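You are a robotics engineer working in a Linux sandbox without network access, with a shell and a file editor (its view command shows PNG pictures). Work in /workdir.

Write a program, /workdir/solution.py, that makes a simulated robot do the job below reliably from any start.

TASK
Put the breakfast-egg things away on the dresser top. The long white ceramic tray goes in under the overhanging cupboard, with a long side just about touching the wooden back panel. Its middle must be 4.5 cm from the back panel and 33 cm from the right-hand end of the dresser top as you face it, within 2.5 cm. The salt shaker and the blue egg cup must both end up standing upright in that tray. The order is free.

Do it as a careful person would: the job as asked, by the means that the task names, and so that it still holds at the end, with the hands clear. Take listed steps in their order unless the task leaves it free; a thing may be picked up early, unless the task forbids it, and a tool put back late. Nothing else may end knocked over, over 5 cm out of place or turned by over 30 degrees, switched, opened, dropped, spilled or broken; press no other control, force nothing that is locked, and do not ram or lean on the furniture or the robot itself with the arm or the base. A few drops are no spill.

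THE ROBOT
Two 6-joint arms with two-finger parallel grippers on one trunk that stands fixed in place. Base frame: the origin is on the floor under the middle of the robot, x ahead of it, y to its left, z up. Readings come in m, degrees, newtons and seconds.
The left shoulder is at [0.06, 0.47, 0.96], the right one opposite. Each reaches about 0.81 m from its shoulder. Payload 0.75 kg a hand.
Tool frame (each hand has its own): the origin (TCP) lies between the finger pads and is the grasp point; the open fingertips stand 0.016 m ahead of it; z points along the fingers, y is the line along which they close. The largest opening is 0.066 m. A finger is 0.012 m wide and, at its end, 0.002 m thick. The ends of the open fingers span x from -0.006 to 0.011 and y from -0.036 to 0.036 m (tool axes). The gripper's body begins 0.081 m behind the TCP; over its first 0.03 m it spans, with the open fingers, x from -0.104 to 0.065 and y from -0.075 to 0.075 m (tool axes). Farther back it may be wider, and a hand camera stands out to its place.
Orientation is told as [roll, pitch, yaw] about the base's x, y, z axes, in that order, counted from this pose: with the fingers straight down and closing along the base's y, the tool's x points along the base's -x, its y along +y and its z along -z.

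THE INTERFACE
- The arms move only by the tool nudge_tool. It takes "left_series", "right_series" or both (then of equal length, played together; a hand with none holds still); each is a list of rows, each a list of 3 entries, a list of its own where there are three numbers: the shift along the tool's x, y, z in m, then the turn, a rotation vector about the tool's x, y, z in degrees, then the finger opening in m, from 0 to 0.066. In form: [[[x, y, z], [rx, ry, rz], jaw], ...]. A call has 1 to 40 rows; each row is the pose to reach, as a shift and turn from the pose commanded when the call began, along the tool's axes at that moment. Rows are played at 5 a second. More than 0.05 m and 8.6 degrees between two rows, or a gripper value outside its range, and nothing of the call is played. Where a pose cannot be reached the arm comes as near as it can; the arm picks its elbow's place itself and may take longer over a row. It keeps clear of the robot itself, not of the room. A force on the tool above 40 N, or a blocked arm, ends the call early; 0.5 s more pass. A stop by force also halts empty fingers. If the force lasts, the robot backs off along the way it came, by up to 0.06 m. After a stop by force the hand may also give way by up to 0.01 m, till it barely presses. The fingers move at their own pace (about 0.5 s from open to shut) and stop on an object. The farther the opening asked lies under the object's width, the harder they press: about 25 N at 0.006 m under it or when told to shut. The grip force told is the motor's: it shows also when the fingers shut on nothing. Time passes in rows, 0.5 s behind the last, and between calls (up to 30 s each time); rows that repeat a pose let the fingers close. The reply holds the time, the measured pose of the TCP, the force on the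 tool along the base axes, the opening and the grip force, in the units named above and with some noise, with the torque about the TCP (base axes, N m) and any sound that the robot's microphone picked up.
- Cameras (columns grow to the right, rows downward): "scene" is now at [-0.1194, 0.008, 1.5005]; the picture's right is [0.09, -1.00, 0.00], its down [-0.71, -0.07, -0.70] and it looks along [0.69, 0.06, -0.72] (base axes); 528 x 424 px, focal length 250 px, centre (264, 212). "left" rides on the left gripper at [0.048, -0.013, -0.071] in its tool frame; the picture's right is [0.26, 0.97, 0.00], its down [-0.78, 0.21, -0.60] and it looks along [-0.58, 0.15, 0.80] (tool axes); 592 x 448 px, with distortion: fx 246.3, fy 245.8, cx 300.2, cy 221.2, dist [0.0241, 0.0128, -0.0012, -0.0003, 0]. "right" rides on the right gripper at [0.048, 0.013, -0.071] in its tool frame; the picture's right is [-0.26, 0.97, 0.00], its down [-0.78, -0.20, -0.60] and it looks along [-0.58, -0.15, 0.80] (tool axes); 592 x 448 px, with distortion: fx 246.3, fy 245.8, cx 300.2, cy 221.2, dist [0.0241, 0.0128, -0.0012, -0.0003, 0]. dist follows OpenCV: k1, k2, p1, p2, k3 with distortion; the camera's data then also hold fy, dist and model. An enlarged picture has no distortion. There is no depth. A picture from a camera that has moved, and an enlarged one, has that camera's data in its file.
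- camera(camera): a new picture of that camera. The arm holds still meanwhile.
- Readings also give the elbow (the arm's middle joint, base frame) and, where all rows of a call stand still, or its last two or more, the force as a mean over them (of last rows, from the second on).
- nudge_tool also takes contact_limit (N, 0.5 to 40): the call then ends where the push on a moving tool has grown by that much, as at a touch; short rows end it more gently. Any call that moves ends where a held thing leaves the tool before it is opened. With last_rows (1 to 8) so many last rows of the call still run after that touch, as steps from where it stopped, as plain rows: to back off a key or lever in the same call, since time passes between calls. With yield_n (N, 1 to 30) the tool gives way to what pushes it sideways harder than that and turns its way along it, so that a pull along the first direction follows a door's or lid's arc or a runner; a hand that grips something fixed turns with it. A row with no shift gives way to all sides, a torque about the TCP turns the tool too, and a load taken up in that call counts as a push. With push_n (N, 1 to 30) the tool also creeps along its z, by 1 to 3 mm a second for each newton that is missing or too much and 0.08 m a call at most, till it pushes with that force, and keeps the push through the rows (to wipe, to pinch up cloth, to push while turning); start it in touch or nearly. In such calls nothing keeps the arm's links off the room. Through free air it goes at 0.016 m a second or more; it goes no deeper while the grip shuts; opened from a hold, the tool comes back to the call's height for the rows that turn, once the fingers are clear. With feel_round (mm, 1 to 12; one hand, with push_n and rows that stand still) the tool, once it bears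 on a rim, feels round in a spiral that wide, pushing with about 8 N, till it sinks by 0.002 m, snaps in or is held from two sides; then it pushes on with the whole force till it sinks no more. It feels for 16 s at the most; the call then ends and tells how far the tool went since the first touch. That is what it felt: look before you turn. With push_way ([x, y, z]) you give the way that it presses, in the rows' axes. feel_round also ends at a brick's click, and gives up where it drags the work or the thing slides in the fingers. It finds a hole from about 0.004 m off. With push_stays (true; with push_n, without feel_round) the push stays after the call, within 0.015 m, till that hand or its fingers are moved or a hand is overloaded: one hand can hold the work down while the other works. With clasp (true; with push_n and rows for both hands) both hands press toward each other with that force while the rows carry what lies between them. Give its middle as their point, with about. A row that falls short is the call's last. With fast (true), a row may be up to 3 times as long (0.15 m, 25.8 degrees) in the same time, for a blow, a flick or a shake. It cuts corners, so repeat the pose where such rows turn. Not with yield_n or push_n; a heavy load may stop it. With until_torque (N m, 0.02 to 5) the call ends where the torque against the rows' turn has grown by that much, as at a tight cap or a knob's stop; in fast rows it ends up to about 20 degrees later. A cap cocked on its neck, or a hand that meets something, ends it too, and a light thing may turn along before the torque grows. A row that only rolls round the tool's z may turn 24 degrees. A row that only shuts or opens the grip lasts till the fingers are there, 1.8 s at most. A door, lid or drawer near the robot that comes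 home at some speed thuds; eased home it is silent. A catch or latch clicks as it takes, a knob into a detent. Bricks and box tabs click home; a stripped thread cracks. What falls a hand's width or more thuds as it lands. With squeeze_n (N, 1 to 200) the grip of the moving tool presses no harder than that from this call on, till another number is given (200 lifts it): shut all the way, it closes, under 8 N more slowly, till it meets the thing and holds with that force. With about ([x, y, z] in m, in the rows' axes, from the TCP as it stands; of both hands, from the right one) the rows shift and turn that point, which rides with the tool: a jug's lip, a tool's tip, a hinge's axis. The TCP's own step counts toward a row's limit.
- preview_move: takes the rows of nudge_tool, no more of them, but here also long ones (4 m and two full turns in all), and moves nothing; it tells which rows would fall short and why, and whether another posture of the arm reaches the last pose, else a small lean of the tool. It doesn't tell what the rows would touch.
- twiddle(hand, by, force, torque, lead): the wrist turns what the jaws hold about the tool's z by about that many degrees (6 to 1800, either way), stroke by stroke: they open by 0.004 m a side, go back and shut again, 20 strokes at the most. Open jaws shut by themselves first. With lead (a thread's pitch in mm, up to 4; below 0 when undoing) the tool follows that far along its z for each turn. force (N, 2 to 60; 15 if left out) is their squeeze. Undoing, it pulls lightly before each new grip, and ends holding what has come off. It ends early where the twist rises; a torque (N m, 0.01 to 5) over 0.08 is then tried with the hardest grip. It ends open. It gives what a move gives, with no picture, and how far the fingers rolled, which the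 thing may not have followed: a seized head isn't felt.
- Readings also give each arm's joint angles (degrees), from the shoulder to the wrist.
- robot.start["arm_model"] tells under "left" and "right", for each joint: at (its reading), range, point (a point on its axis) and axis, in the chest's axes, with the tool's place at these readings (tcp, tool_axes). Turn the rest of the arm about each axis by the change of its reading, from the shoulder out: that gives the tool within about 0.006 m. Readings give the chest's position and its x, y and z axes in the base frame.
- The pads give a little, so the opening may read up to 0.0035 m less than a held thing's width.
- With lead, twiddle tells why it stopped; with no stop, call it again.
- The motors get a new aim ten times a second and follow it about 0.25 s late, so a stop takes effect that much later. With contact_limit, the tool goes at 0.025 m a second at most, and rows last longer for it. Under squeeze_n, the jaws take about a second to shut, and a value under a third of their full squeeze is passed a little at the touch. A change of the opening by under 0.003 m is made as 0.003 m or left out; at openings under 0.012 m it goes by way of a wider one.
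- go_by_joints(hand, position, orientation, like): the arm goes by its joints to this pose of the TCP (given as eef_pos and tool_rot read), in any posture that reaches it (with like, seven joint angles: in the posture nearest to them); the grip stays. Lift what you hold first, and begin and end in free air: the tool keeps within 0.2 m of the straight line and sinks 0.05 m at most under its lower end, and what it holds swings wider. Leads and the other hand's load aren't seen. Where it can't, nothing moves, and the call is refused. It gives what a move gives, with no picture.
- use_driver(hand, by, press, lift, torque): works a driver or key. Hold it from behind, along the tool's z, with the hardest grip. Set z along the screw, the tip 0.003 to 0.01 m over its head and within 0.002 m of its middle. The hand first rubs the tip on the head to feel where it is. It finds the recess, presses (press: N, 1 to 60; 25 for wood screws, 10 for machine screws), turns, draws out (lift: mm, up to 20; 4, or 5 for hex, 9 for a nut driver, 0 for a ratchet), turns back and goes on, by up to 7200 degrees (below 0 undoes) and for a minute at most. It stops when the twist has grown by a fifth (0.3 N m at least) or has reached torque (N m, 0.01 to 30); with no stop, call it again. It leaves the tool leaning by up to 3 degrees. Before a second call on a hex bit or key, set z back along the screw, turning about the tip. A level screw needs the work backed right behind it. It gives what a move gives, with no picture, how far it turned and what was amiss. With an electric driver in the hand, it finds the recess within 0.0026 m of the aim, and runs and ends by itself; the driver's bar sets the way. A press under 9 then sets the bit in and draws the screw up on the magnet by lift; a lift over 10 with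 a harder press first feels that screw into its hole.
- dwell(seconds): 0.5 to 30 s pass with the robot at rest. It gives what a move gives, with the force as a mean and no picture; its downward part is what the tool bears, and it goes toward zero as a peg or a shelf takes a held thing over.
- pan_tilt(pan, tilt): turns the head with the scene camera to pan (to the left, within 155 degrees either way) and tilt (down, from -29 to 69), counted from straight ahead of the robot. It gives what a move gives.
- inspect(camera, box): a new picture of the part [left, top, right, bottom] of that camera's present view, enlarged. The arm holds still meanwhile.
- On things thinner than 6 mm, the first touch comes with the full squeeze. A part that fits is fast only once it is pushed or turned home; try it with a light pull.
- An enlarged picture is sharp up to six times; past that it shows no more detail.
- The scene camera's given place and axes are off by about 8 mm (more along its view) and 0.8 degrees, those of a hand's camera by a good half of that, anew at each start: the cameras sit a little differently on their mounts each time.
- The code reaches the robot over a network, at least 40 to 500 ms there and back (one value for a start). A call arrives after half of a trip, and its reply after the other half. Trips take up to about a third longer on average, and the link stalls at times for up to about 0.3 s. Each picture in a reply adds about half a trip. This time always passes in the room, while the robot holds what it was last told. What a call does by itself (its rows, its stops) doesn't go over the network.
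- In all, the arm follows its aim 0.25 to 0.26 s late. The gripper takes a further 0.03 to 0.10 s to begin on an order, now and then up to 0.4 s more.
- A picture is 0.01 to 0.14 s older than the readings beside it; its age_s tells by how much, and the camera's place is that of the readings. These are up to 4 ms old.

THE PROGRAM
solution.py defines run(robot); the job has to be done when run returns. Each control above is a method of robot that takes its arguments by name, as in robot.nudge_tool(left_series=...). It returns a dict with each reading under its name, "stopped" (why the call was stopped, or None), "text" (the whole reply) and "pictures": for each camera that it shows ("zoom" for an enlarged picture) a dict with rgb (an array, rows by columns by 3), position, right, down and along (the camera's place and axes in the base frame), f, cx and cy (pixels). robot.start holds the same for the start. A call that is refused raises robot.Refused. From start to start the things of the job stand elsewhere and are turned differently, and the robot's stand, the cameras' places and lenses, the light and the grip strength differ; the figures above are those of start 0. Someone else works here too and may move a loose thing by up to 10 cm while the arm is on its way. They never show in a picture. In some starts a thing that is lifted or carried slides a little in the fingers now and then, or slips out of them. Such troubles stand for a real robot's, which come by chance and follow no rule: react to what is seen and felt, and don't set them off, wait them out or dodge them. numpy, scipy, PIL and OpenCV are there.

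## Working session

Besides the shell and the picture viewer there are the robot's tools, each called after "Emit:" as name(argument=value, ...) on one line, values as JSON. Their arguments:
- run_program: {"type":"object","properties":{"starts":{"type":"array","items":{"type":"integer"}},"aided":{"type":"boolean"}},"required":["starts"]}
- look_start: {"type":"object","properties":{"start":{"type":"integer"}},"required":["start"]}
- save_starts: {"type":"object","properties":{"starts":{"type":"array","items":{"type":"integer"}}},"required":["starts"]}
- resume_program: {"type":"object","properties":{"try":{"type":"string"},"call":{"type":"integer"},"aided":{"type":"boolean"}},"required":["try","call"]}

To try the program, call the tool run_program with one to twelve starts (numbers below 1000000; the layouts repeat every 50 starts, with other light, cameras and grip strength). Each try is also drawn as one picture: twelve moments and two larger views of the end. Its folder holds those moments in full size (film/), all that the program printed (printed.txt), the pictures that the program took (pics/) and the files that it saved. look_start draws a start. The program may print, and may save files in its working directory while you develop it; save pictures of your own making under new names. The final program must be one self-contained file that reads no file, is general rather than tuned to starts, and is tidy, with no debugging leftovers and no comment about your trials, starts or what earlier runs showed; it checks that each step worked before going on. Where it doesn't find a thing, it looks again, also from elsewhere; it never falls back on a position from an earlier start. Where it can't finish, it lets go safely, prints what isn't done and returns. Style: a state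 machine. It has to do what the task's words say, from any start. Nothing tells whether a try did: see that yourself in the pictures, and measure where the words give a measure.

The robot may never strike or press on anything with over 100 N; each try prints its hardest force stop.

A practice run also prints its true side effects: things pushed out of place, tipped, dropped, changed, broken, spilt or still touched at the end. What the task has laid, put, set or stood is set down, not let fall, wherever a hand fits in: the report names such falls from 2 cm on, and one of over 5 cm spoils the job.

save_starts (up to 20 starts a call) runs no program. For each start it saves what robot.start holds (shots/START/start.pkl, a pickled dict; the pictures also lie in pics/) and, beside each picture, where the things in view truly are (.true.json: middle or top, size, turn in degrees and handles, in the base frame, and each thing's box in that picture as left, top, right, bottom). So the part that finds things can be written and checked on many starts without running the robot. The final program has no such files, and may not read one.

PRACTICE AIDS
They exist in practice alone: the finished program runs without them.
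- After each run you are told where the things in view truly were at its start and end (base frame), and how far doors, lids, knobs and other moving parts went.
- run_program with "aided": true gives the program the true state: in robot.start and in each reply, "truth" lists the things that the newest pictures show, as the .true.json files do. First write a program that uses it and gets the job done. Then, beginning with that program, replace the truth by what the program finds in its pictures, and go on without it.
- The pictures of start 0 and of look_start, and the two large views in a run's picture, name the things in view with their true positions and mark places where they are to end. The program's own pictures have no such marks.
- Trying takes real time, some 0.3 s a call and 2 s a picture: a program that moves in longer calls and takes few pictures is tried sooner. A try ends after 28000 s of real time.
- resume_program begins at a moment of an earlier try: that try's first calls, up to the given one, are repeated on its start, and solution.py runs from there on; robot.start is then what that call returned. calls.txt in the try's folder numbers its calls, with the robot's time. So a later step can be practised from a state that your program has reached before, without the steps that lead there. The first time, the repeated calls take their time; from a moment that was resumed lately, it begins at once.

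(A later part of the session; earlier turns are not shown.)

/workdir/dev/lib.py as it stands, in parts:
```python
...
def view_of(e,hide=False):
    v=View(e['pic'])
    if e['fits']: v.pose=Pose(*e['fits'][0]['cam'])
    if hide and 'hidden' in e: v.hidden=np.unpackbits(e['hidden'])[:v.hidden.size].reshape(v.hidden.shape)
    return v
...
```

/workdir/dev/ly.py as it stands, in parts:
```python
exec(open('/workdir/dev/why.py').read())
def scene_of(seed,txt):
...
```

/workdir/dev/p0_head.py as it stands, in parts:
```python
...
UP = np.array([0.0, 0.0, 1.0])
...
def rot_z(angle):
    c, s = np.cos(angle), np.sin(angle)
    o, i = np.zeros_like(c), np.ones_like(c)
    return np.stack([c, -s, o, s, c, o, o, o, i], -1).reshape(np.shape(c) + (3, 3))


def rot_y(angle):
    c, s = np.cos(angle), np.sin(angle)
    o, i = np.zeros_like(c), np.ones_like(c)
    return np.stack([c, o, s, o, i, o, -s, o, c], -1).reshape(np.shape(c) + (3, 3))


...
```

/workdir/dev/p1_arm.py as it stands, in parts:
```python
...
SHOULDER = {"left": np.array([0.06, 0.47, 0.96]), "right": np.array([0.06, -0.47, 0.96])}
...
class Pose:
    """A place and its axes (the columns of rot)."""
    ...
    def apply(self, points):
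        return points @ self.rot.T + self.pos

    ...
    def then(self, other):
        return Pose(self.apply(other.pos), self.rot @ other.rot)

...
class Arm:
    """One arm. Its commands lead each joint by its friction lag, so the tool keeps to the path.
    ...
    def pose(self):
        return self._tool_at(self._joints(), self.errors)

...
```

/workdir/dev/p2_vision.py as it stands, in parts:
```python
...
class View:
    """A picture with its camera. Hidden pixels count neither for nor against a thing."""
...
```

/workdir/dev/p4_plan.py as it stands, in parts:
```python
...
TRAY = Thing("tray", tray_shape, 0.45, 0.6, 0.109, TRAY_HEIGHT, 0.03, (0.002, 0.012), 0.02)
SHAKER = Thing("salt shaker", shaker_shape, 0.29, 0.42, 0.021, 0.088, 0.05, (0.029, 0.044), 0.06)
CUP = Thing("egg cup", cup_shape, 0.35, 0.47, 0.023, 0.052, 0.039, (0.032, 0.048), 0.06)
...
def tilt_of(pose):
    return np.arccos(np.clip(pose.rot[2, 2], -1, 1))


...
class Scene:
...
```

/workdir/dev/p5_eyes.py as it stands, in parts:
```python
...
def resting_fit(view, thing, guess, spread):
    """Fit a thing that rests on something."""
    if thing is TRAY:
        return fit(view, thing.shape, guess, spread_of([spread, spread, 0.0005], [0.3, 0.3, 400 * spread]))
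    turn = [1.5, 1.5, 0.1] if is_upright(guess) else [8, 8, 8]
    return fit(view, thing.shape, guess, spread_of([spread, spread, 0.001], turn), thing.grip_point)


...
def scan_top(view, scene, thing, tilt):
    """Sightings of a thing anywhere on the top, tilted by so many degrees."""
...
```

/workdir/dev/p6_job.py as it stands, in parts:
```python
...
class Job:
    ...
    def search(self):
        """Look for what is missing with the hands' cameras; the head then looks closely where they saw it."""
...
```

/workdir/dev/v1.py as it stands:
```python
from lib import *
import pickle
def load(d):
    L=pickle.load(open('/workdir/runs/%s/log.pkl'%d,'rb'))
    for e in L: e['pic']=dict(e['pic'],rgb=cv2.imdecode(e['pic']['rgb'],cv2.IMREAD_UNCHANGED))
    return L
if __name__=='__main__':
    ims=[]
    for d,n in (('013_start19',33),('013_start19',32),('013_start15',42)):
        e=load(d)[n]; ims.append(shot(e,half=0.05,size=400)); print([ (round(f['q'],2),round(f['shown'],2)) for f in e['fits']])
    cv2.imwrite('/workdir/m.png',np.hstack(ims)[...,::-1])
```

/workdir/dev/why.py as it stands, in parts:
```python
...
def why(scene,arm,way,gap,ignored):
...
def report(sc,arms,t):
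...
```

```bash
cd /workdir; python res.py 028; grep -v "moved_things" runs/028_start73/dev.txt | grep -A60 TOPPLED | grep -v "RECOVER\|SURVEY\|SETBACK\|move \|CHOOSE\|APPROACH" | cut -c1-150; grep "PLAN\|align" runs/028_start73/dev.txt | tail -22; echo; grep -v "moved_things" runs/028_start74/dev.txt | grep -A30 TOPPLED | grep " = "; grep -B8 -A6 "REPLY" runs/028_start182/dev.txt | cut -c1-170
```

```text
start73 sal/l50 egg/r34 egg/r34 REJECTED SETBACK egg/r42 REJECTED SETBACK egg/r34 REJECTED SETBACK egg/r42 REJECTED SETBACK egg/r34 REJECTED SETBACK tra/l52 egg/r58 REJECTED SETBACK egg/r58 REJECTED SETBACK egg/r50 REJECTED SETBACK egg/r58 REJECTED SETBACK egg/r58 REJECTED SETBACK egg/r58 REJECTED SETBACK | q t0.69 s0.37 c0.16 h0.39 cal0.53 chi33 F33 | tray(-355.8,259.4,0.1) sal(1,26) egg(98,-80) 339.3
start74 sal/l58 SETBACK SETBACK SETBACK SETBACK SETBACK SETBACK SETBACK SETBACK SETBACK SETBACK SETBACK | q t0.00 s0.39 c0.00 h0.46 cal0.55 chi2 F21 | tray(-304.2,335.0,-1.6) sal(35,-184) egg(94,-198) 420.1
start76 sal/r27 egg/r50 egg/r49 tra/l40 | q t0.60 s0.39 c0.46 h0.40 cal0.46 chi3 F31 | tray(-46.3,330.4,0.8) sal(-1,23) egg(2,-56) 228.7
start80 sal/l50 egg/l58 egg/l58 tra/l40 | q t0.69 s0.43 c0.58 h0.44 cal0.55 chi1 F28 | tray(-46.5,327.8,0.2) sal(3,-45) egg(4,24) 237.4
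start81 sal/l50 egg/r50 egg/r49 egg/r55 tra/l40 | q t0.65 s0.47 c0.44 h0.29 cal0.59 chi3 F32 | tray(-44.9,330.8,0.2) sal(1,22) egg(4,-56) 327.3
start83 sal/r50 egg/r58 egg/r87 egg/r48 tra/l40 | q t0.61 s0.43 c0.40 h0.39 cal0.45 chi5 F33 | tray(-46.5,329.3,0.5) sal(-0,27) egg(2,-56) 292.5
start87 sal/l58 egg/l58 egg/l58 tra/l40 | q t0.71 s0.43 c0.59 h0.42 cal0.58 chi3 F31 | tray(-46.3,327.3,0.3) sal(0,-52) egg(3,28) 183.0
start182 tra/l45 REJECTED SETBACK tra/l45 sal/l50 egg/r42 egg/r65 tra/l40 | q t0.30 s0.43 c0.51 h0.30 cal0.57 chi4 F30 | tray(-45.6,331.1,0.3) sal(-0,23) egg(3,-56) 380.7
 102.7 TOPPLED egg cup
 111.5   #45 locate tray q0.85 s0.93 at [524.9 103.9 890.0] d [0.1 -0.3 0.0] tilt0 yaw0.4
 111.5   #46 locate shaker q0.47 s1.00 at [527.1 131.3 894.9] d [0.7 0.9 -0.1] tilt1 yaw-0.3
 111.5   #47 locate cup q0.04 s1.00 at [482.1 -90.7 890.1] d [6.0 0.3 0.1] tilt0 yaw0.0
 111.5   #49 locate cup q0.50 s1.00 at [498.9 -35.2 890.0] d [-1.3 0.7 0.0] tilt2 yaw0.0
 111.5   = tray [-231.3 320.0 12.5] tilt0 yaw0.1 err [-1.3 0.5 0.5] trueyaw 0.0
 111.5   = salt shaker [-229.8 346.7 49.0] tilt0 yaw-0.3 err [-2.8 1.2 0.0] trueyaw -124.0
 111.5   = egg cup [-258.4 180.3 26.0] tilt0 yaw-0.3 err [-6.4 1.8 4.0] trueyaw -95.0
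 111.5   PLAN egg cup/r p34 az75>63 n4 [525.3 47.9 895.0] c1.8 cpu1
 118.7   #50 align cup q0.16 s1.00 chi6.0 REJECTED
 127.2   #51 locate tray q0.85 s0.93 at [524.9 103.9 890.0] d [0.0 0.0 0.0] tilt0 yaw0.4
 127.2   #52 locate shaker q0.44 s1.00 at [527.2 129.6 895.2] d [0.8 -1.1 0.2] tilt1 yaw-0.0
 127.2   #53 locate cup q0.52 s1.00 at [498.5 -35.4 890.0] d [-0.1 0.6 -0.0] tilt2 yaw-0.0
 127.2   = tray [-231.3 320.0 12.5] tilt0 yaw0.1 err [-1.3 0.5 0.5] trueyaw 0.0
 127.2   = salt shaker [-229.9 346.0 49.0] tilt0 yaw-0.3 err [-2.9 0.5 0.0] trueyaw -124.0
 127.2   = egg cup [-259.5 180.3 26.0] tilt0 yaw-0.3 err [-7.5 1.8 4.0] trueyaw -95.0
 127.2   PLAN egg cup/r p42 az60>48 n4 [525.3 47.9 895.0] c1.6 cpu1
 132.6   #54 align cup q0.23 s1.00 chi2.1 REJECTED
 139.9 START
 142.1   #55 calibrate <l q0.62 s1.00 at [-4.5 -0.7 2.3] d [-4.5 -0.7 2.3] tilt0 yaw0.0
 144.3   #56 calibrate <l q0.58 s1.00 at [5.4 -0.3 -2.7] d [5.4 -0.3 -2.7] tilt0 yaw0.0
 145.7   #59 _spot_on_top tray q0.82 s1.00 at [528.6 106.8 894.5] d [0.6 -5.2 4.5] tilt0 yaw0.1
 145.7   #59 _spot_on_top tray q0.82 s1.00 at [527.3 106.5 895.6] d [-1.3 -0.3 1.2] tilt0 yaw0.0
 145.7   dresser [759.3 -213.5 890.0] 0.20 q0.82 caddies [-230.0 615.0]
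 145.7   #61 locate tray q0.82 s1.00 at [527.3 106.4 890.0] d [0.1 0.4 0.0] tilt0 yaw-0.0
 145.7   #63 locate shaker q0.47 s1.00 at [529.5 132.6 895.2] d [0.5 0.2 0.1] tilt1 yaw0.0
 145.7   #65 locate cup q0.49 s1.00 at [501.5 -32.7 889.9] d [-0.8 1.0 -0.0] tilt5 yaw-0.0
 145.7   = tray [-231.0 320.7 12.5] tilt0 yaw-0.2 err [-1.0 1.2 0.5] trueyaw 0.0
 145.7   = salt shaker [-229.6 347.0 49.0] tilt0 yaw-0.2 err [-2.6 1.5 0.0] trueyaw -124.0
 145.7   = egg cup [-257.3 179.7 26.0] tilt0 yaw-0.2 err [-5.3 1.2 4.0] trueyaw -95.0
 145.7   PLAN egg cup/r p34 az15>33 n4 [527.2 50.4 895.0] c2.2 cpu1
 154.6   #66 align cup q0.26 s1.00 chi10.6 REJECTED
 167.6   #70 align cup q0.26 s1.00 chi29.3 REJECTED
 175.2   PLAN egg cup/r p34 az-0>33 n4 [527.0 50.2 895.0] c2.5 cpu1
 181.1   #74 align cup q0.31 s1.00 chi16.0 REJECTED
 194.6   PLAN tray/l p52 az-89>-90 n3 [402.9 40.7 890.0] c1.8 cpu4
 208.8   #86 align tray q0.81 s0.75 chi5.5 [-7.0 6.2 6.1] rot6.9
 211.4   #88 align tray q0.81 s0.76 chi0.7 [0.1 -0.2 0.2] rot0.5
 214.7   #89 align tray q0.79 s0.71 chi0.3 [0.2 0.3 0.9] rot0.2
 217.8   #91 align tray q0.69 s0.66 chi0.4 [-0.0 0.4 0.8] rot0.1
 241.2   PLAN egg cup/r p58 az29>38 n4 [402.9 -14.8 895.0] c1.3 cpu0
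 246.7   #103 align cup q0.29 s1.00 chi8.2 REJECTED
 254.4   PLAN egg cup/r p58 az44>38 n4 [402.8 -15.0 895.0] c1.3 cpu1
 260.0   #107 align cup q0.25 s1.00 chi12.1 REJECTED
 267.6   PLAN egg cup/r p50 az14>38 n4 [402.8 -15.1 895.0] c1.3 cpu0
 272.8   #111 align cup q0.34 s1.00 chi33.4 REJECTED
 286.4   PLAN egg cup/r p58 az60>38 n4 [401.5 -13.1 895.0] c1.4 cpu1
 295.3   #123 align cup q0.25 s1.00 chi13.4 REJECTED
 303.1   PLAN egg cup/r p58 az75>38 n4 [401.3 -13.1 895.0] c1.6 cpu1
 309.5   #127 align cup q0.30 s0.99 chi13.2 REJECTED
 317.9   PLAN egg cup/r p58 az-0>38 n4 [401.3 -13.1 895.0] c2.2 cpu1
 324.0   #131 align cup q0.45 s1.00 chi11.3 [-2.6 7.6 11.5] rot7.0
 327.2   #133 align cup q0.35 s1.00 chi11.7 [-0.5 -0.7 1.4] rot2.0
 330.7   #134 align cup q0.21 s1.00 chi7.5 REJECTED

  62.1   = tray [-304.2 334.9 12.5] tilt0 yaw-1.6 err [-1.2 0.4 0.5] trueyaw -2.0
  62.1   = salt shaker [-268.7 150.3 21.0] tilt95 yaw-157.0 err [-3.7 -0.2 2.0] trueyaw 108.0
  62.1   = egg cup [-210.2 136.1 26.0] tilt0 yaw-0.5 err [-1.2 -0.4 0.0] trueyaw -31.0
 227.2   move r [571.8 -153.8 929.0] err [-0.3 -0.2 -0.4] rot0.1 bend53 F [-14.8, -11.9, 0.8]
 227.2   #58 align cup q0.51 s1.00 chi0.5 [-0.2 0.4 0.9] rot0.1
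 227.2   #59 moved_things tray q0.84 s0.98 at [519.4 36.2 890.0] d [0.1 0.4 -0.0] tilt0 yaw-0.1
 227.2   #59 moved_things shaker q0.38 s1.00 at [519.7 58.7 894.9] d [0.6 -1.2 -0.1] tilt1 yaw0.0
 227.2 GRIP
 231.6   #60 in_hand q0.49 gap39.3 tcp in item [-1.0 0.5 40.4] swing 1.8
 235.5   move r [557.3 -118.4 966.5] err [-1.3 -0.3 -2.5] rot0.4 bend54 F [17.2, 18.7, -2.5]
 239.9   move r [557.3 -118.4 954.5] err [-19.3 25.4 19.1] rot4.6 bend59 F [-11.6, 13.3, 4.9]
 244.0 REPLY nudge_tool stopped in row 5 (right hand): the force on the tool passed its limit at 40 N (the readings are from after the stop); the commanded pose is now th
 245.0   move r [537.9 -92.0 1013.3] err [-9.9 1.0 -34.1] rot3.9 bend57 F [-2.6, -1.2, 4.3]
 245.0 RECOVER
 248.4   move r [511.9 -107.7 1015.0] err [-0.3 -1.2 -0.4] rot0.2 bend60 F [16.3, 14.5, 0.8]
 253.2   move r [260.0 -420.0 1080.0] err [0.4 -0.8 0.8] rot0.5 bend107 F [9.4, 4.7, 5.5]
 253.2 SURVEY
 253.2   #61 locate tray q0.85 s0.93 at [519.2 35.8 890.0] d [-0.1 0.1 -0.0] tilt0 yaw-0.2
```

View /workdir/runs/028_start73/film.png

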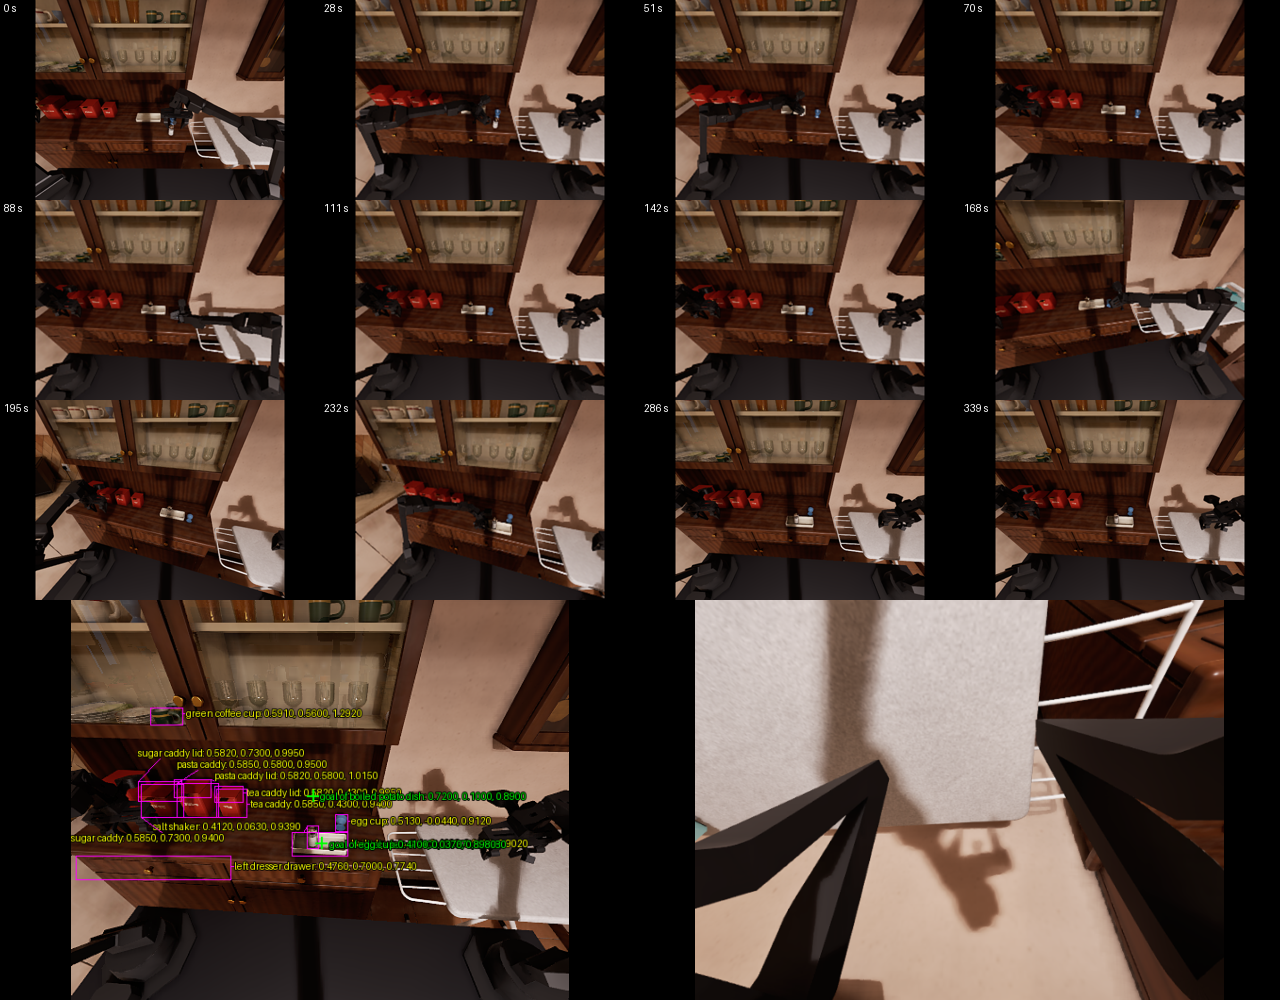

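```bash
cd /workdir/dev; export OMP_NUM_THREADS=1; python - <<'E'
import glob,re,numpy as np
for th in ('cup','shaker'):
    q=[]
    for f in sorted(glob.glob('../runs/02[1-7]*/dev.txt')):
        blk=[]
        for l in open(f):
            m=re.search(r'locate %s q([\d.]+) s([\d.]+).*tilt(\d+)'%th,l)
            if m: blk.append((float(m[1]),float(m[2]),int(m[3])))
            if re.search(r'= (egg cup|salt shaker)',l) and th in l and blk:
                up=[b for b in blk if b[2]<12]
                if 'tilt0' in l and up: q.append(max(up)[0])
                blk=[]
    print(th,len(q),np.percentile(q,[0,1,5,10,25,50,90]).round(2))
E
cat > t.py <<'E'
exec(open('/workdir/dev/why.py').read())
from v1 import load
L=load('028_start73'); D=Pose(np.array([.7563,-.2155,.89]),rot_z(0.005))
for n,w in ((49,48),(65,64)):
    v=view_of(L[n]); W=View(L[w]['pic']); W.pose=v.pose
    sc=Scene(D,np.array([-.23,.615]),{TRAY:Pose(np.array([.5249,.1039,.89]),np.eye(3))})
    for tilt in (0,90,65):
        for s in sorted(scan_top(W,sc,CUP,tilt),key=lambda s:-s.merit):
            c=resting_fit(v,CUP,s.pose,0.007); print(n,tilt,'wide %.2f close %.2f'%(s.quality,c.quality),(1000*c.pose.apply(CUP.height/2*UP)).round(),'tilt %.0f az %.0f'%(np.degrees(tilt_of(c.pose)),np.degrees(np.arctan2(c.pose.rot[1,2],c.pose.rot[0,2]))))
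D=Pose(np.array([.765,-.1725,.89]),np.eye(3)); rot=rot_z(np.radians(-157))@rot_y(np.radians(95))
sc=Scene(D,np.array([-.12,.61]),{TRAY:D.then(Pose(np.array([-.304,.335,0]),np.eye(3))),SHAKER:D.then(Pose(np.array([-.2687,.1503,.021])-rot[:,2]*0.044,rot)),CUP:D.then(Pose(np.array([-.21,.136,0]),np.eye(3)))})
arms=[Arm(None,s) for s in SHOULDER]; report(sc,arms,SHAKER); report(sc,arms,CUP)
E
python t.py
```

```text
cup 241 [0.28 0.39 0.53 0.55 0.59 0.65 0.74]
shaker 243 [0.36 0.37 0.42 0.43 0.45 0.47 0.51]
49 0 wide 0.56 close 0.50 [499. -36. 916.] tilt 2 az -111
49 0 wide 0.31 close 0.20 [448. -33. 915.] tilt 4 az 4
49 90 wide 0.72 close 0.67 [504. -37. 913.] tilt 86 az -7
49 90 wide 0.55 close 0.43 [504. -36. 915.] tilt 98 az 174
49 65 wide 0.76 close 0.65 [491. -36. 926.] tilt 86 az -7
65 0 wide 0.57 close 0.48 [502. -35. 916.] tilt 5 az -87
65 0 wide 0.54 close 0.50 [497. -33. 917.] tilt 7 az -164
65 0 wide 0.31 close 0.20 [450. -34. 916.] tilt 4 az 14
65 90 wide 0.71 close 0.67 [506. -35. 913.] tilt 86 az -7
65 90 wide 0.56 close 0.44 [506. -35. 915.] tilt 98 az 174
65 90 wide 0.36 close 0.12 [533. -16. 913.] tilt 89 az -93
65 65 wide 0.75 close 0.67 [492. -35. 926.] tilt 87 az -7
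tra(-304,335,y0) sal(-274,148,L-157) egg(-210,136) oy-0.17 salt shaker
    left 
    right a23p60f:twist,jump a48p57f:twist,jump a-2p57f:twist,jump a23p60:OK a48p57:top0 a-2p57:top0 a23p50f:twist,jump a41p48f:twist,jump a5p48f:twist,jump a23p50:OK a41p48:top1 a5p48:top1 a23p40:OK a36p38:top2
tra(-304,335,y0) sal(-274,148,L-157) egg(-210,136) oy-0.17 egg cup
    left a-76p27:sal-13 a-61p27:tra-1,sal-11 a-31p27:sal-5 a-16p27:sal-19 a-76p34:sal-9 a-61p34:sal-7 a-46p34:sal-3 a-31p34:sal2 a-16p34:sal-10 a-61p42:sal-2 a-46p42:sal3 a-31p42:OK a-46p50:OK a-91p21:sal-11
    right a-4p27:sal-18 a11p27:sal-19 a26p27:sal-15 a56p27:sal-17 a71p27:side-14,sal-16 a86p27:side-23,sal-11 a101p27:side-23,sal-3 a-4p34:sal-12 a11p34:sal-12 a26p34:sal-12 a41p34:sing,sal-14 a56p34:sal-16 a71p34:side-15,sal-16 a86p34:side-20,sal-10
```

```bash
cd /workdir; cat build.sh; wc -l dev/p*.py; cat dev/p0_head.py dev/p5_eyes.py
```

```text
#!/bin/bash
cd /workdir/dev; cat p0_head.py p1_arm.py p2_vision.py p3_shapes.py p4_plan.py p5_eyes.py p6_job.py > ../solution.py
if [ "$1" = dev ]; then cat tail.py $2 >> ../solution.py
else python - <<'P'
import re
s=''.join(l for l in open('../solution.py') if '#DEV' not in l)
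open('../solution.py','w').write(re.sub(r'\n{4,}','\n\n\n',s).rstrip()+'\n')
P
fi
python -m py_compile ../solution.py && wc -l ../solution.py
   49 dev/p0_head.py
  224 dev/p1_arm.py
  200 dev/p2_vision.py
   96 dev/p3_shapes.py
  427 dev/p4_plan.py
  261 dev/p5_eyes.py
  356 dev/p6_job.py
   12 dev/patch1.py
   17 dev/patch2.py
   15 dev/patch3.py
   16 dev/patch5.py
 1673 total
"""Stand the salt shaker and the egg cup in the tray and put the tray against the back panel.

Lengths are in metres and, unless a name says otherwise, in the robot's base frame.
"""
import itertools
from dataclasses import dataclass, replace
from enum import Enum, auto

import cv2
import numpy as np
from scipy import ndimage
from scipy.linalg import block_diag
from scipy.spatial.transform import Rotation

UP = np.array([0.0, 0.0, 1.0])


class Setback(Exception):
    """A step did not work out; the state machine recovers and looks at the scene again."""


def unit(vector):
    return vector / np.linalg.norm(vector, axis=-1, keepdims=True)


def rot_z(angle):
    c, s = np.cos(angle), np.sin(angle)
    o, i = np.zeros_like(c), np.ones_like(c)
    return np.stack([c, -s, o, s, c, o, o, o, i], -1).reshape(np.shape(c) + (3, 3))


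def rot_y(angle):
    c, s = np.cos(angle), np.sin(angle)
    o, i = np.zeros_like(c), np.ones_like(c)
    return np.stack([c, o, s, o, i, o, -s, o, c], -1).reshape(np.shape(c) + (3, 3))


def rot_of(vector):
    return Rotation.from_rotvec(vector).as_matrix()


def vector_of(rotation):
    return Rotation.from_matrix(rotation).as_rotvec()


def heading(azimuth):
    return np.array([np.cos(azimuth), np.sin(azimuth), 0.0])




# ---------------------------------------------------------------------------------------------
# Looking with the head and the hands
# ---------------------------------------------------------------------------------------------

WORK_SPOT = np.array([0.53, 0.1, 0.92])
WIDE, CLOSE = 0.36, 0.13  # half the height of what an enlarged picture shows


def best_of(sightings):
    return max(sightings, key=lambda sighting: sighting.merit, default=None)


def is_seen(sighting, quality, shown=0.4):
    return sighting is not None and sighting.quality >= quality and sighting.shown >= shown


def hide_item(view, item, pose, margin):
    centres, radii = spheres_of(item)
    view.hide_spheres(pose.apply(centres), radii + margin)


def without_others(view, scene, thing):
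    """The view with the other items hidden: they may cover the thing, or pass for a part of it."""
    for item in ITEMS:
        if item is not thing and item in scene.poses:
            hide_item(view, item, scene.poses[item], -0.001)
    return view


def resting_fit(view, thing, guess, spread):
    """Fit a thing that rests on something."""
    if thing is TRAY:
        return fit(view, thing.shape, guess, spread_of([spread, spread, 0.0005], [0.3, 0.3, 400 * spread]))
    turn = [1.5, 1.5, 0.1] if is_upright(guess) else [8, 8, 8]
    return fit(view, thing.shape, guess, spread_of([spread, spread, 0.001], turn), thing.grip_point)


def wide_fit(view, thing, guess, spread, pivot):
    """Fit a thing that may be well off the guess; unless it is surely found, begin at places round it too."""
    sightings = [fit(view, thing.shape, guess, 1.5 * spread, pivot)]
    if not is_seen(sightings[0], thing.sure, 0.15):
        lever = guess.rot @ (thing.grip_point - pivot)
        play = np.linalg.norm(spread[:3] + np.cross(spread[3:].T, lever).T, 2)
        for across in itertools.product((-play, 0, play), repeat=2):
            sightings.append(fit(view, thing.shape, guess.shifted(view.pose.rot[:, :2] @ across), 0.6 * spread, pivot))
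    return best_of([*sightings, fit(view, thing.shape, best_of(sightings).pose, 0.7 * spread, pivot)])


def can_rest(scene, thing, pose):
    """Whether a thing could stay in this pose: not afloat, sunk, inside the furniture or leaning on nothing."""
    centres, radii = spheres_of(thing)
    centres, tilt = pose.apply(centres), np.degrees(tilt_of(pose))
    lowest = (centres[:, 2] - radii - scene.support(centres)).min()
    propped = TRAY in scene.poses and (distance_from(TRAY, scene.poses[TRAY].local(centres)) - radii).min() < 0.008
    return (abs(lowest) < 0.014 and (is_upright(pose) or (35 if propped else 74) < tilt < 108)
            and np.isfinite(scene.crowding(centres, radii - 0.015, scene.poses)))


def scan_top(view, scene, thing, tilt):
    """Sightings of a thing anywhere on the top, tilted by so many degrees."""
    step = 0.012 if thing is TRAY else 0.005
    places = top_grid(scene, step)
    places = places[view.pose.local(places)[:, 2] > 0.05]
    if 0 < tilt < 90:  # only the tray's wall can prop an item up
        places = places[distance_from(TRAY, scene.poses[TRAY].local(places)) < thing.height]
    if thing is TRAY:
        yaws = range(-90, 90, 10)
    else:
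        yaws = range(0, 360, 15) if tilt else [0]
        places[:, 2] = scene.support(places) + thing.radius * np.sin(np.radians(tilt))
    rots = [rot_z(np.radians(yaw)) @ rot_y(np.radians(tilt)) for yaw in yaws]
    fits = [resting_fit(view, thing, guess, 0.7 * step) for guess in scan(view, thing.shape, places, rots, step)]
    return [sighting for sighting in fits if can_rest(scene, thing, sighting.pose)]


def settled(scene, thing, pose):
    """A fitted pose, made level where the thing stands; the tray's y points to the left."""
    if thing is TRAY:
        return Pose(np.r_[pose.pos[:2], TOP], rot_z((yaw_of(pose) + np.pi / 2) % np.pi - np.pi / 2))
    if is_upright(pose):
        middle = pose.apply(thing.height / 2 * UP)
        return Pose(np.r_[middle[:2], scene.support(middle)], np.eye(3))
    axis = pose.rot[:, 2]
    return Pose(pose.pos, rot_z(np.arctan2(axis[1], axis[0])) @ rot_y(tilt_of(pose)))


def fit_dresser(view, spot, doubt):
    """Fit the dresser with its top through a spot. The wood's grain offers false edges, hence many guesses."""
    spread = spread_of([0.012, 0.012, doubt], [0.7, 0.7, 2])

    def fitted(guess):
        rough = fit(view, dresser_shape, guess, spread, guess.local(spot)).pose
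        return fit(view, dresser_shape, rough, spread / 2, rough.local(spot))

    places = np.mgrid[0.62:0.92:0.006, -0.45:0.1:0.006, 0:1].reshape(3, -1).T + spot * UP
    best = best_of(map(fitted, scan(view, dresser_shape, places, rot_z(np.radians(range(-6, 7, 2))), 0.006)))
    shifts = np.outer([-0.035, -0.02, -0.01, 0.01, 0.02, 0.035], heading(0.0))
    return best and best_of([best, *(fitted(levelled(best.pose, spot[2]).shifted(shift)) for shift in shifts)])


def find_caddies(view, dresser):
    """The front right corner of the red caddies' row, in the dresser's frame."""
    places = np.mgrid[-TOP_DEPTH:0:0.005, 0.05:0.9:0.005, 0:1].transpose(1, 2, 3, 0)[:, :, 0]
    redness = view.values("red", 1.0, view.pixels(dresser.apply(places)))
    red = ndimage.binary_opening(redness > np.nanmedian(redness) + 0.4, np.ones((7, 7)))
    return places[red][:, :2].min(axis=0) - 0.005 if red.any() else np.array([0.0, FAR])


class Eyes:
    """The cameras. The dresser shows how the head camera sits, the fingers how a hand's does."""

    def __init__(self, link, arms):
        self.link, self.arms = link, arms
        self.head_fix, self.mounts = ORIGIN, {}
        self.whole = None

    def turn_head(self, pan, tilt):
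        self.link.call("pan_tilt", pan=pan, tilt=tilt)
        self.whole = self._whole_view("scene")

    def head_view(self, place, half):
        """An enlarged picture round a place, with the arms hidden."""
        size = np.array(self.whole.hidden.shape[::-1])
        reach = size * min(0.5, half / self.whole.pose.local(place)[2] * self.whole.focal[0] / size[1])
        middle = np.clip(self.whole.pixels(place), reach, size - reach)
        reply = self.link.call("inspect", camera="scene", box=np.r_[middle - reach, middle + reach].tolist())
        view = View(reply["pictures"]["zoom"])
        view.pose = view.pose.then(self.head_fix)
        for arm in self.arms:
            centres, radii, _ = arm_spheres(arm, sampled([arm.pose()] * 2), arm.gap())
            view.hide_spheres(centres[0], radii + 0.008)
        return view

    def hand_view(self, arm):
        view = self._whole_view(arm.side)
        view.pose = arm.pose().then(self.mounts[arm.side])
        for finger in both_fingers(FINGER_CORNERS, arm.gap()):
            view.hide(arm.pose().apply(finger), 4)
        return view

    def _whole_view(self, camera):
        return View(self.link.call("camera", camera=camera)["pictures"][camera])

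    def calibrate(self, arm):
        view = self._whole_view(arm.side)
        view.pose = arm.pose().inverse().then(view.pose)
        fingers = fit(view, fingers_shape(arm.gap()), ORIGIN, spread_of(0.007, 0.05))
        self.mounts[arm.side] = fingers.pose.inverse().then(view.pose) if is_seen(fingers, 0.3) else view.pose

    def find_dresser(self):
        self.head_fix = ORIGIN
        view = self.head_view(WORK_SPOT, WIDE)
        sighting = fit_dresser(view, *self._spot_on_top(view))
        if not is_seen(sighting, 0.5):
            raise Setback("the dresser was not found")
        middle = np.array([-0.25, 0.3, 0])
        dresser = levelled(sighting.pose.then(ORIGIN.shifted(middle)), TOP).then(ORIGIN.shifted(-middle))
        camera = dresser.then(sighting.pose.inverse()).then(view.pose)
        self.head_fix, view.pose = view.pose.inverse().then(camera), camera
        return Scene(dresser, find_caddies(view, dresser), {})

    def _spot_on_top(self, view):
        """A place on the top, and the doubt about its height: the tray's size tells how far away it is."""
        places = np.mgrid[0.3:0.8:0.012, -0.2:0.5:0.012, TOP:TOP + 1].reshape(3, -1).T
        for guess in scan(view, tray_shape, places, rot_z(np.radians(range(-90, 90, 10))), 0.012):
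            close = self.head_view(guess.pos, CLOSE)
            spread = spread_of([0.007, 0.007, 0.02], 0.0, close.pose.rot) + spread_of(0.0, [0.7, 0.7, 4])
            tray = fit(close, tray_shape, fit(close, tray_shape, guess, spread).pose, spread / 3)
            if is_seen(tray, TRAY.sure, 0.9):
                return tray.pose.pos, 0.001
        return np.r_[WORK_SPOT[:2], TOP], 0.008

    def close_look(self, scene, thing, guess, spread):
        return resting_fit(without_others(self.head_view(guess.pos, CLOSE), scene, thing), thing, guess, spread)

    def locate(self, scene, thing):
        """A thing's pose, or None. It is looked for where it was, then all over the top."""
        sightings = []
        for guess in self._guesses(scene, thing):
            sighting = self.close_look(scene, thing, guess, 0.007)
            if is_seen(sighting, thing.likely, 0.2) and can_rest(scene, thing, sighting.pose):
                stayed = thing in scene.poses and sighting.pose.distance(scene.poses[thing])[0] < 0.008
                sightings.append(replace(sighting, merit=sighting.merit + 0.05 * (is_upright(sighting.pose) + stayed)))
                if is_seen(sighting, 1.2 * thing.likely if stayed else thing.sure) and is_upright(sighting.pose):
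                    break
        return settled(scene, thing, best_of(sightings).pose) if sightings else None

    def _guesses(self, scene, thing):
        looks = [(WORK_SPOT, WIDE)]
        if thing in scene.poses:
            yield scene.poses[thing]
            looks.append((scene.poses[thing].pos, CLOSE))
        for place, half in looks:
            view = without_others(self.head_view(place, half), scene, thing)
            for tilts in [[0]] if thing is TRAY else [[0], [90, 65] if TRAY in scene.poses else [90]]:
                rough = [sighting for tilt in tilts for sighting in scan_top(view, scene, thing, tilt)]
                yield from [sighting.pose for sighting in sorted(rough, key=lambda sighting: -sighting.merit)[:3]]

    def search_by_hand(self, scene, arm, things):
        """Enter in the scene about where this hand's camera sees the things."""
        view = self.hand_view(arm)
        for thing in things:
            tilts = [0] if thing is TRAY else [0, 90]
            rough = [sighting for tilt in tilts for sighting in scan_top(view, scene, thing, tilt)]
            best = best_of(fit(view, thing.shape, each.pose, spread_of(0.005, 3.0)) for each in rough)
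            if is_seen(best, thing.likely):
                scene.poses[thing] = settled(scene, thing, best.pose)

    def moved_things(self, scene, things):
        """Those of the things whose place is in the head's view and no longer shows them."""
        def is_gone(sighting):
            shift = sighting.pose.distance(pose)[0]
            return sighting.shown > 0.55 and (sighting.quality < thing.likely or shift > 0.012)

        wide, moved = self.head_view(WORK_SPOT, WIDE), []
        for thing in things:
            pose, spread = scene.poses[thing], 0.012 if thing is TRAY else 0.003
            if is_gone(resting_fit(wide, thing, pose, spread)) and is_gone(self.close_look(scene, thing, pose, spread)):
                moved.append(thing)
        return moved

    def align(self, arm, view, thing, pose):
        """Let the arm learn from where its camera sees a thing; tell whether the thing was there."""
        tool = arm.pose()
        doubt, pivot = arm.doubt_at(tool) + spread_of(0.002, 0.7) ** 2, pose.local(tool.pos)
        sighting = wide_fit(view, thing, pose, np.linalg.cholesky(doubt), pivot)
        step = tool.step_to(pose.then(sighting.pose.inverse()).then(tool))
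        firmness = information(view, thing.shape, sighting.pose, tool.pos)
        surprise = step @ firmness @ np.linalg.solve(np.eye(6) + doubt @ firmness, step)
        self.surprise = surprise #DEV
        shaded = np.linalg.norm(pivot - thing.grip_point) < 0.07
        if not is_seen(sighting, thing.likely * (0.7 if shaded else 0.95), 0.15) or surprise > 18:
            return False
        arm.learn(step, firmness)
        view.pose = arm.pose().then(self.mounts[arm.side])
        return True

    @staticmethod
    def in_hand(arm, view, item, last, play):
        """A held item's pose in the tool's frame: the last one, unless another matches clearly better.

        It may have swung between the pads, and slid by as much as the play.
        """
        tool = arm.pose()
        spread = spread_of(np.minimum([0.004, 0.001, 0.004], play), [1, 4, 1], tool.rot)

        def fitted(slide, swing):
            guess = tool.then(Pose(np.zeros(3), rot_y(np.radians(swing)))).then(last).shifted(slide)
            sighting = fit(view, item.shape, guess, spread, guess.local(tool.pos))
            return replace(sighting, merit=sighting.merit - np.linalg.norm(slide) - 0.002 * abs(swing))

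        slides = [*np.outer([0, 0.011, 0.022, 0.033], -UP), *np.outer([0.008, 0.016], tool.rot[:, 2])]
        slides = [slide for slide in slides if np.linalg.norm(slide) < play]
        best = best_of(fitted(slide, 0) for slide in slides)
        if not is_seen(best, item.likely):
            best = best_of([best, *(fitted(slide, swing) for slide in slides[::2] for swing in (-35, -17, 17, 35))])
        if is_seen(best, item.likely, 0.3) and best.merit > judge(view, item.shape, tool.then(last)).merit + 0.06:
            return tool.inverse().then(best.pose)
        return last
```

```bash
cd /workdir; cat dev/p3_shapes.py
```

```text
# ---------------------------------------------------------------------------------------------
# Shapes: each gives the edges that show from an eye, in the thing's own frame
# ---------------------------------------------------------------------------------------------

TOP = 0.89
TRAY_HALF = np.array([0.0425, 0.1])
TRAY_HEIGHT, TRAY_FLOOR, TRAY_WALL = 0.025, 0.005, 0.0045
SALT_PROFILE = np.array([[0.0179, 0.0048], [0.0171, 0.0342], [0.0165, 0.0537]])
CAP_PROFILE = np.array([[0.0163, 0.069], [0.0163, 0.08]])
GLASS_PROFILE = np.array([[0.0205, 0.0], [0.0185, 0.055], [0.0163, 0.069], [0.0163, 0.08], [0.011, 0.086], [0, 0.088]])
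CUP_PROFILE = np.array([[0.02, 0.0], [0.0082, 0.0122], [0.0203, 0.034], [0.0229, 0.052]])
CUP_MOUTH = (0.0203, 0.0517)
FINGER_EDGE = np.array([[0.0134, 0.0157, -0.013], [0.0082, 0.0004, 0.016], [-0.0017, 0.0, 0.016],
                        [-0.0185, 0.0047, -0.03]])
FINGER_CORNERS = np.array([*FINGER_EDGE, [0.026, 0.028, -0.036], [0.03, 0.0, -0.05], [-0.03, 0.006, -0.06],
                           [0.03, 0.04, -0.06]])


def lathe_outline(profile, eye):
    """The outline of a round body whose profile lists radius and height."""
    radius, height = profile.T
    away = np.hypot(eye[0], eye[1])
    corners = np.arctan2(np.r_[height, height] - eye[2], away + np.r_[radius, -radius])
    angle = corners.min() + np.ptp(corners) * (1 - np.cos(np.linspace(0, np.pi, 50))) / 2
    length = np.hypot(away, eye[2] - height.mean()) + np.linspace(-0.045, 0.045, 400)
    x, z = away - np.outer(np.cos(angle), length), eye[2] + np.outer(np.sin(angle), length)
    square = np.interp(z, height, radius, 0, 0) ** 2 - x**2
    widest = np.arange(len(angle)), np.argmax(square / length**2, axis=1)
    half = np.column_stack([x[widest], np.sqrt(np.abs(square[widest])), z[widest]])[square[widest] > 0]
    return np.vstack([half[::-1] * [1, -1, 1], half]) @ rot_z(np.arctan2(eye[1], eye[0])).T


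def round_line(eye, radius, height, angle):
    """Points of a round body, at angles counted from the side that faces the eye."""
    angle = angle + np.arctan2(eye[1], eye[0])
    return np.column_stack(np.broadcast_arrays(radius * np.cos(angle), radius * np.sin(angle), height))


def cup_shape(eye):
    """Its outline looks the same when it lies with its foot to the eye; the mouth tells them apart."""
    outline = lathe_outline(CUP_PROFILE, eye)
    end = CUP_MOUTH if eye[2] > CUP_MOUTH[1] / 2 else CUP_PROFILE[0]
    return [Edge(outline, "blue"), Edge(outline, "lines", 0.5),
            Edge(round_line(eye, *end, np.linspace(-1.2, 1.2, 11)), "lines", 3)]


def shaker_shape(eye):
    """The sides of the salt and the cap, the rings round them, and the dark line round the salt."""
    away = np.hypot(eye[0], eye[1])
    if away < 0.018 + 0.3 * max(eye[2] - 0.088, -eye[2]):  # seen from an end, it shows that end and its outline
        end = GLASS_PROFILE[2:] if eye[2] > 0 else GLASS_PROFILE[:2]
        return [Edge(lathe_outline(profile, eye), "lines") for profile in (end, GLASS_PROFILE)]
    grazing = np.arccos(min(1.0, 0.018 / away))
    sides = [round_line(eye, *profile.T, side * grazing) for profile in (SALT_PROFILE, CAP_PROFILE) for side in (1, -1)]
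    rings = [round_line(eye, *ring, np.linspace(-1.3, 1.3, 11)) for ring in (*SALT_PROFILE, *CAP_PROFILE)]
    dark_line = [Edge(rings[1] + 0.0006 * UP), Edge(rings[1][::-1] - 0.0006 * UP)]
    return [Edge(line, "lines") for line in sides + rings] + dark_line


def tray_ring(inset, height, corner=0.008):
    angle = np.concatenate([np.linspace(0, np.pi / 2, 5) + quarter * np.pi / 2 for quarter in range(4)])
    outward = np.column_stack([np.cos(angle), np.sin(angle)])
    signs = np.repeat([[1, 1], [-1, 1], [-1, -1], [1, -1]], 5, axis=0)
    ring = signs * (TRAY_HALF - corner) + outward * (corner - inset)
    return np.column_stack([ring, np.full(len(ring), height)]), outward


def tray_shape(eye):
    rim, outward = tray_ring(0.0, TRAY_HEIGHT - 0.0015)
    foot = tray_ring(0.0005, 0.0025)[0]
    facing = ((eye - rim)[:, :2] * outward).sum(axis=1) > 0
    outline = np.where(facing[:, None], foot, rim)
    return [Edge(np.vstack([outline, outline[:1]]))]


def both_fingers(points, gap):
    left = points + [0, gap / 2, 0]
    return left, left * [1, -1, 1]


def fingers_shape(gap):
    left, right = both_fingers(FINGER_EDGE, gap)
    return lambda eye: [Edge(left, "dark"), Edge(right[::-1], "dark")]


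def dresser_shape(eye):
    """The origin is the back right corner of the top; x points into the back panel."""
    lines = [[[-0.16, 0.005, 0], [-0.38, 0.005, 0]],  # the right-hand end of the top
             [[-0.178, 0.0245, 0.3], [-0.178, 0.0245, 0.03]],  # both front edges of the side panel
             [[-0.178, 0.0415, 0.3], [-0.178, 0.0415, 0.03]],
             [[0, 0.45, 0], [0, 0.05, 0]],  # the foot of the back panel
             [[-0.4355, 0.02, 0], [-0.4355, 0.45, 0]],  # both sides of the gleam on the front edge
             [[-0.4415, 0.45, 0], [-0.4415, 0.02, 0]]]
    return [Edge(np.array(line)) for line in lines]
```

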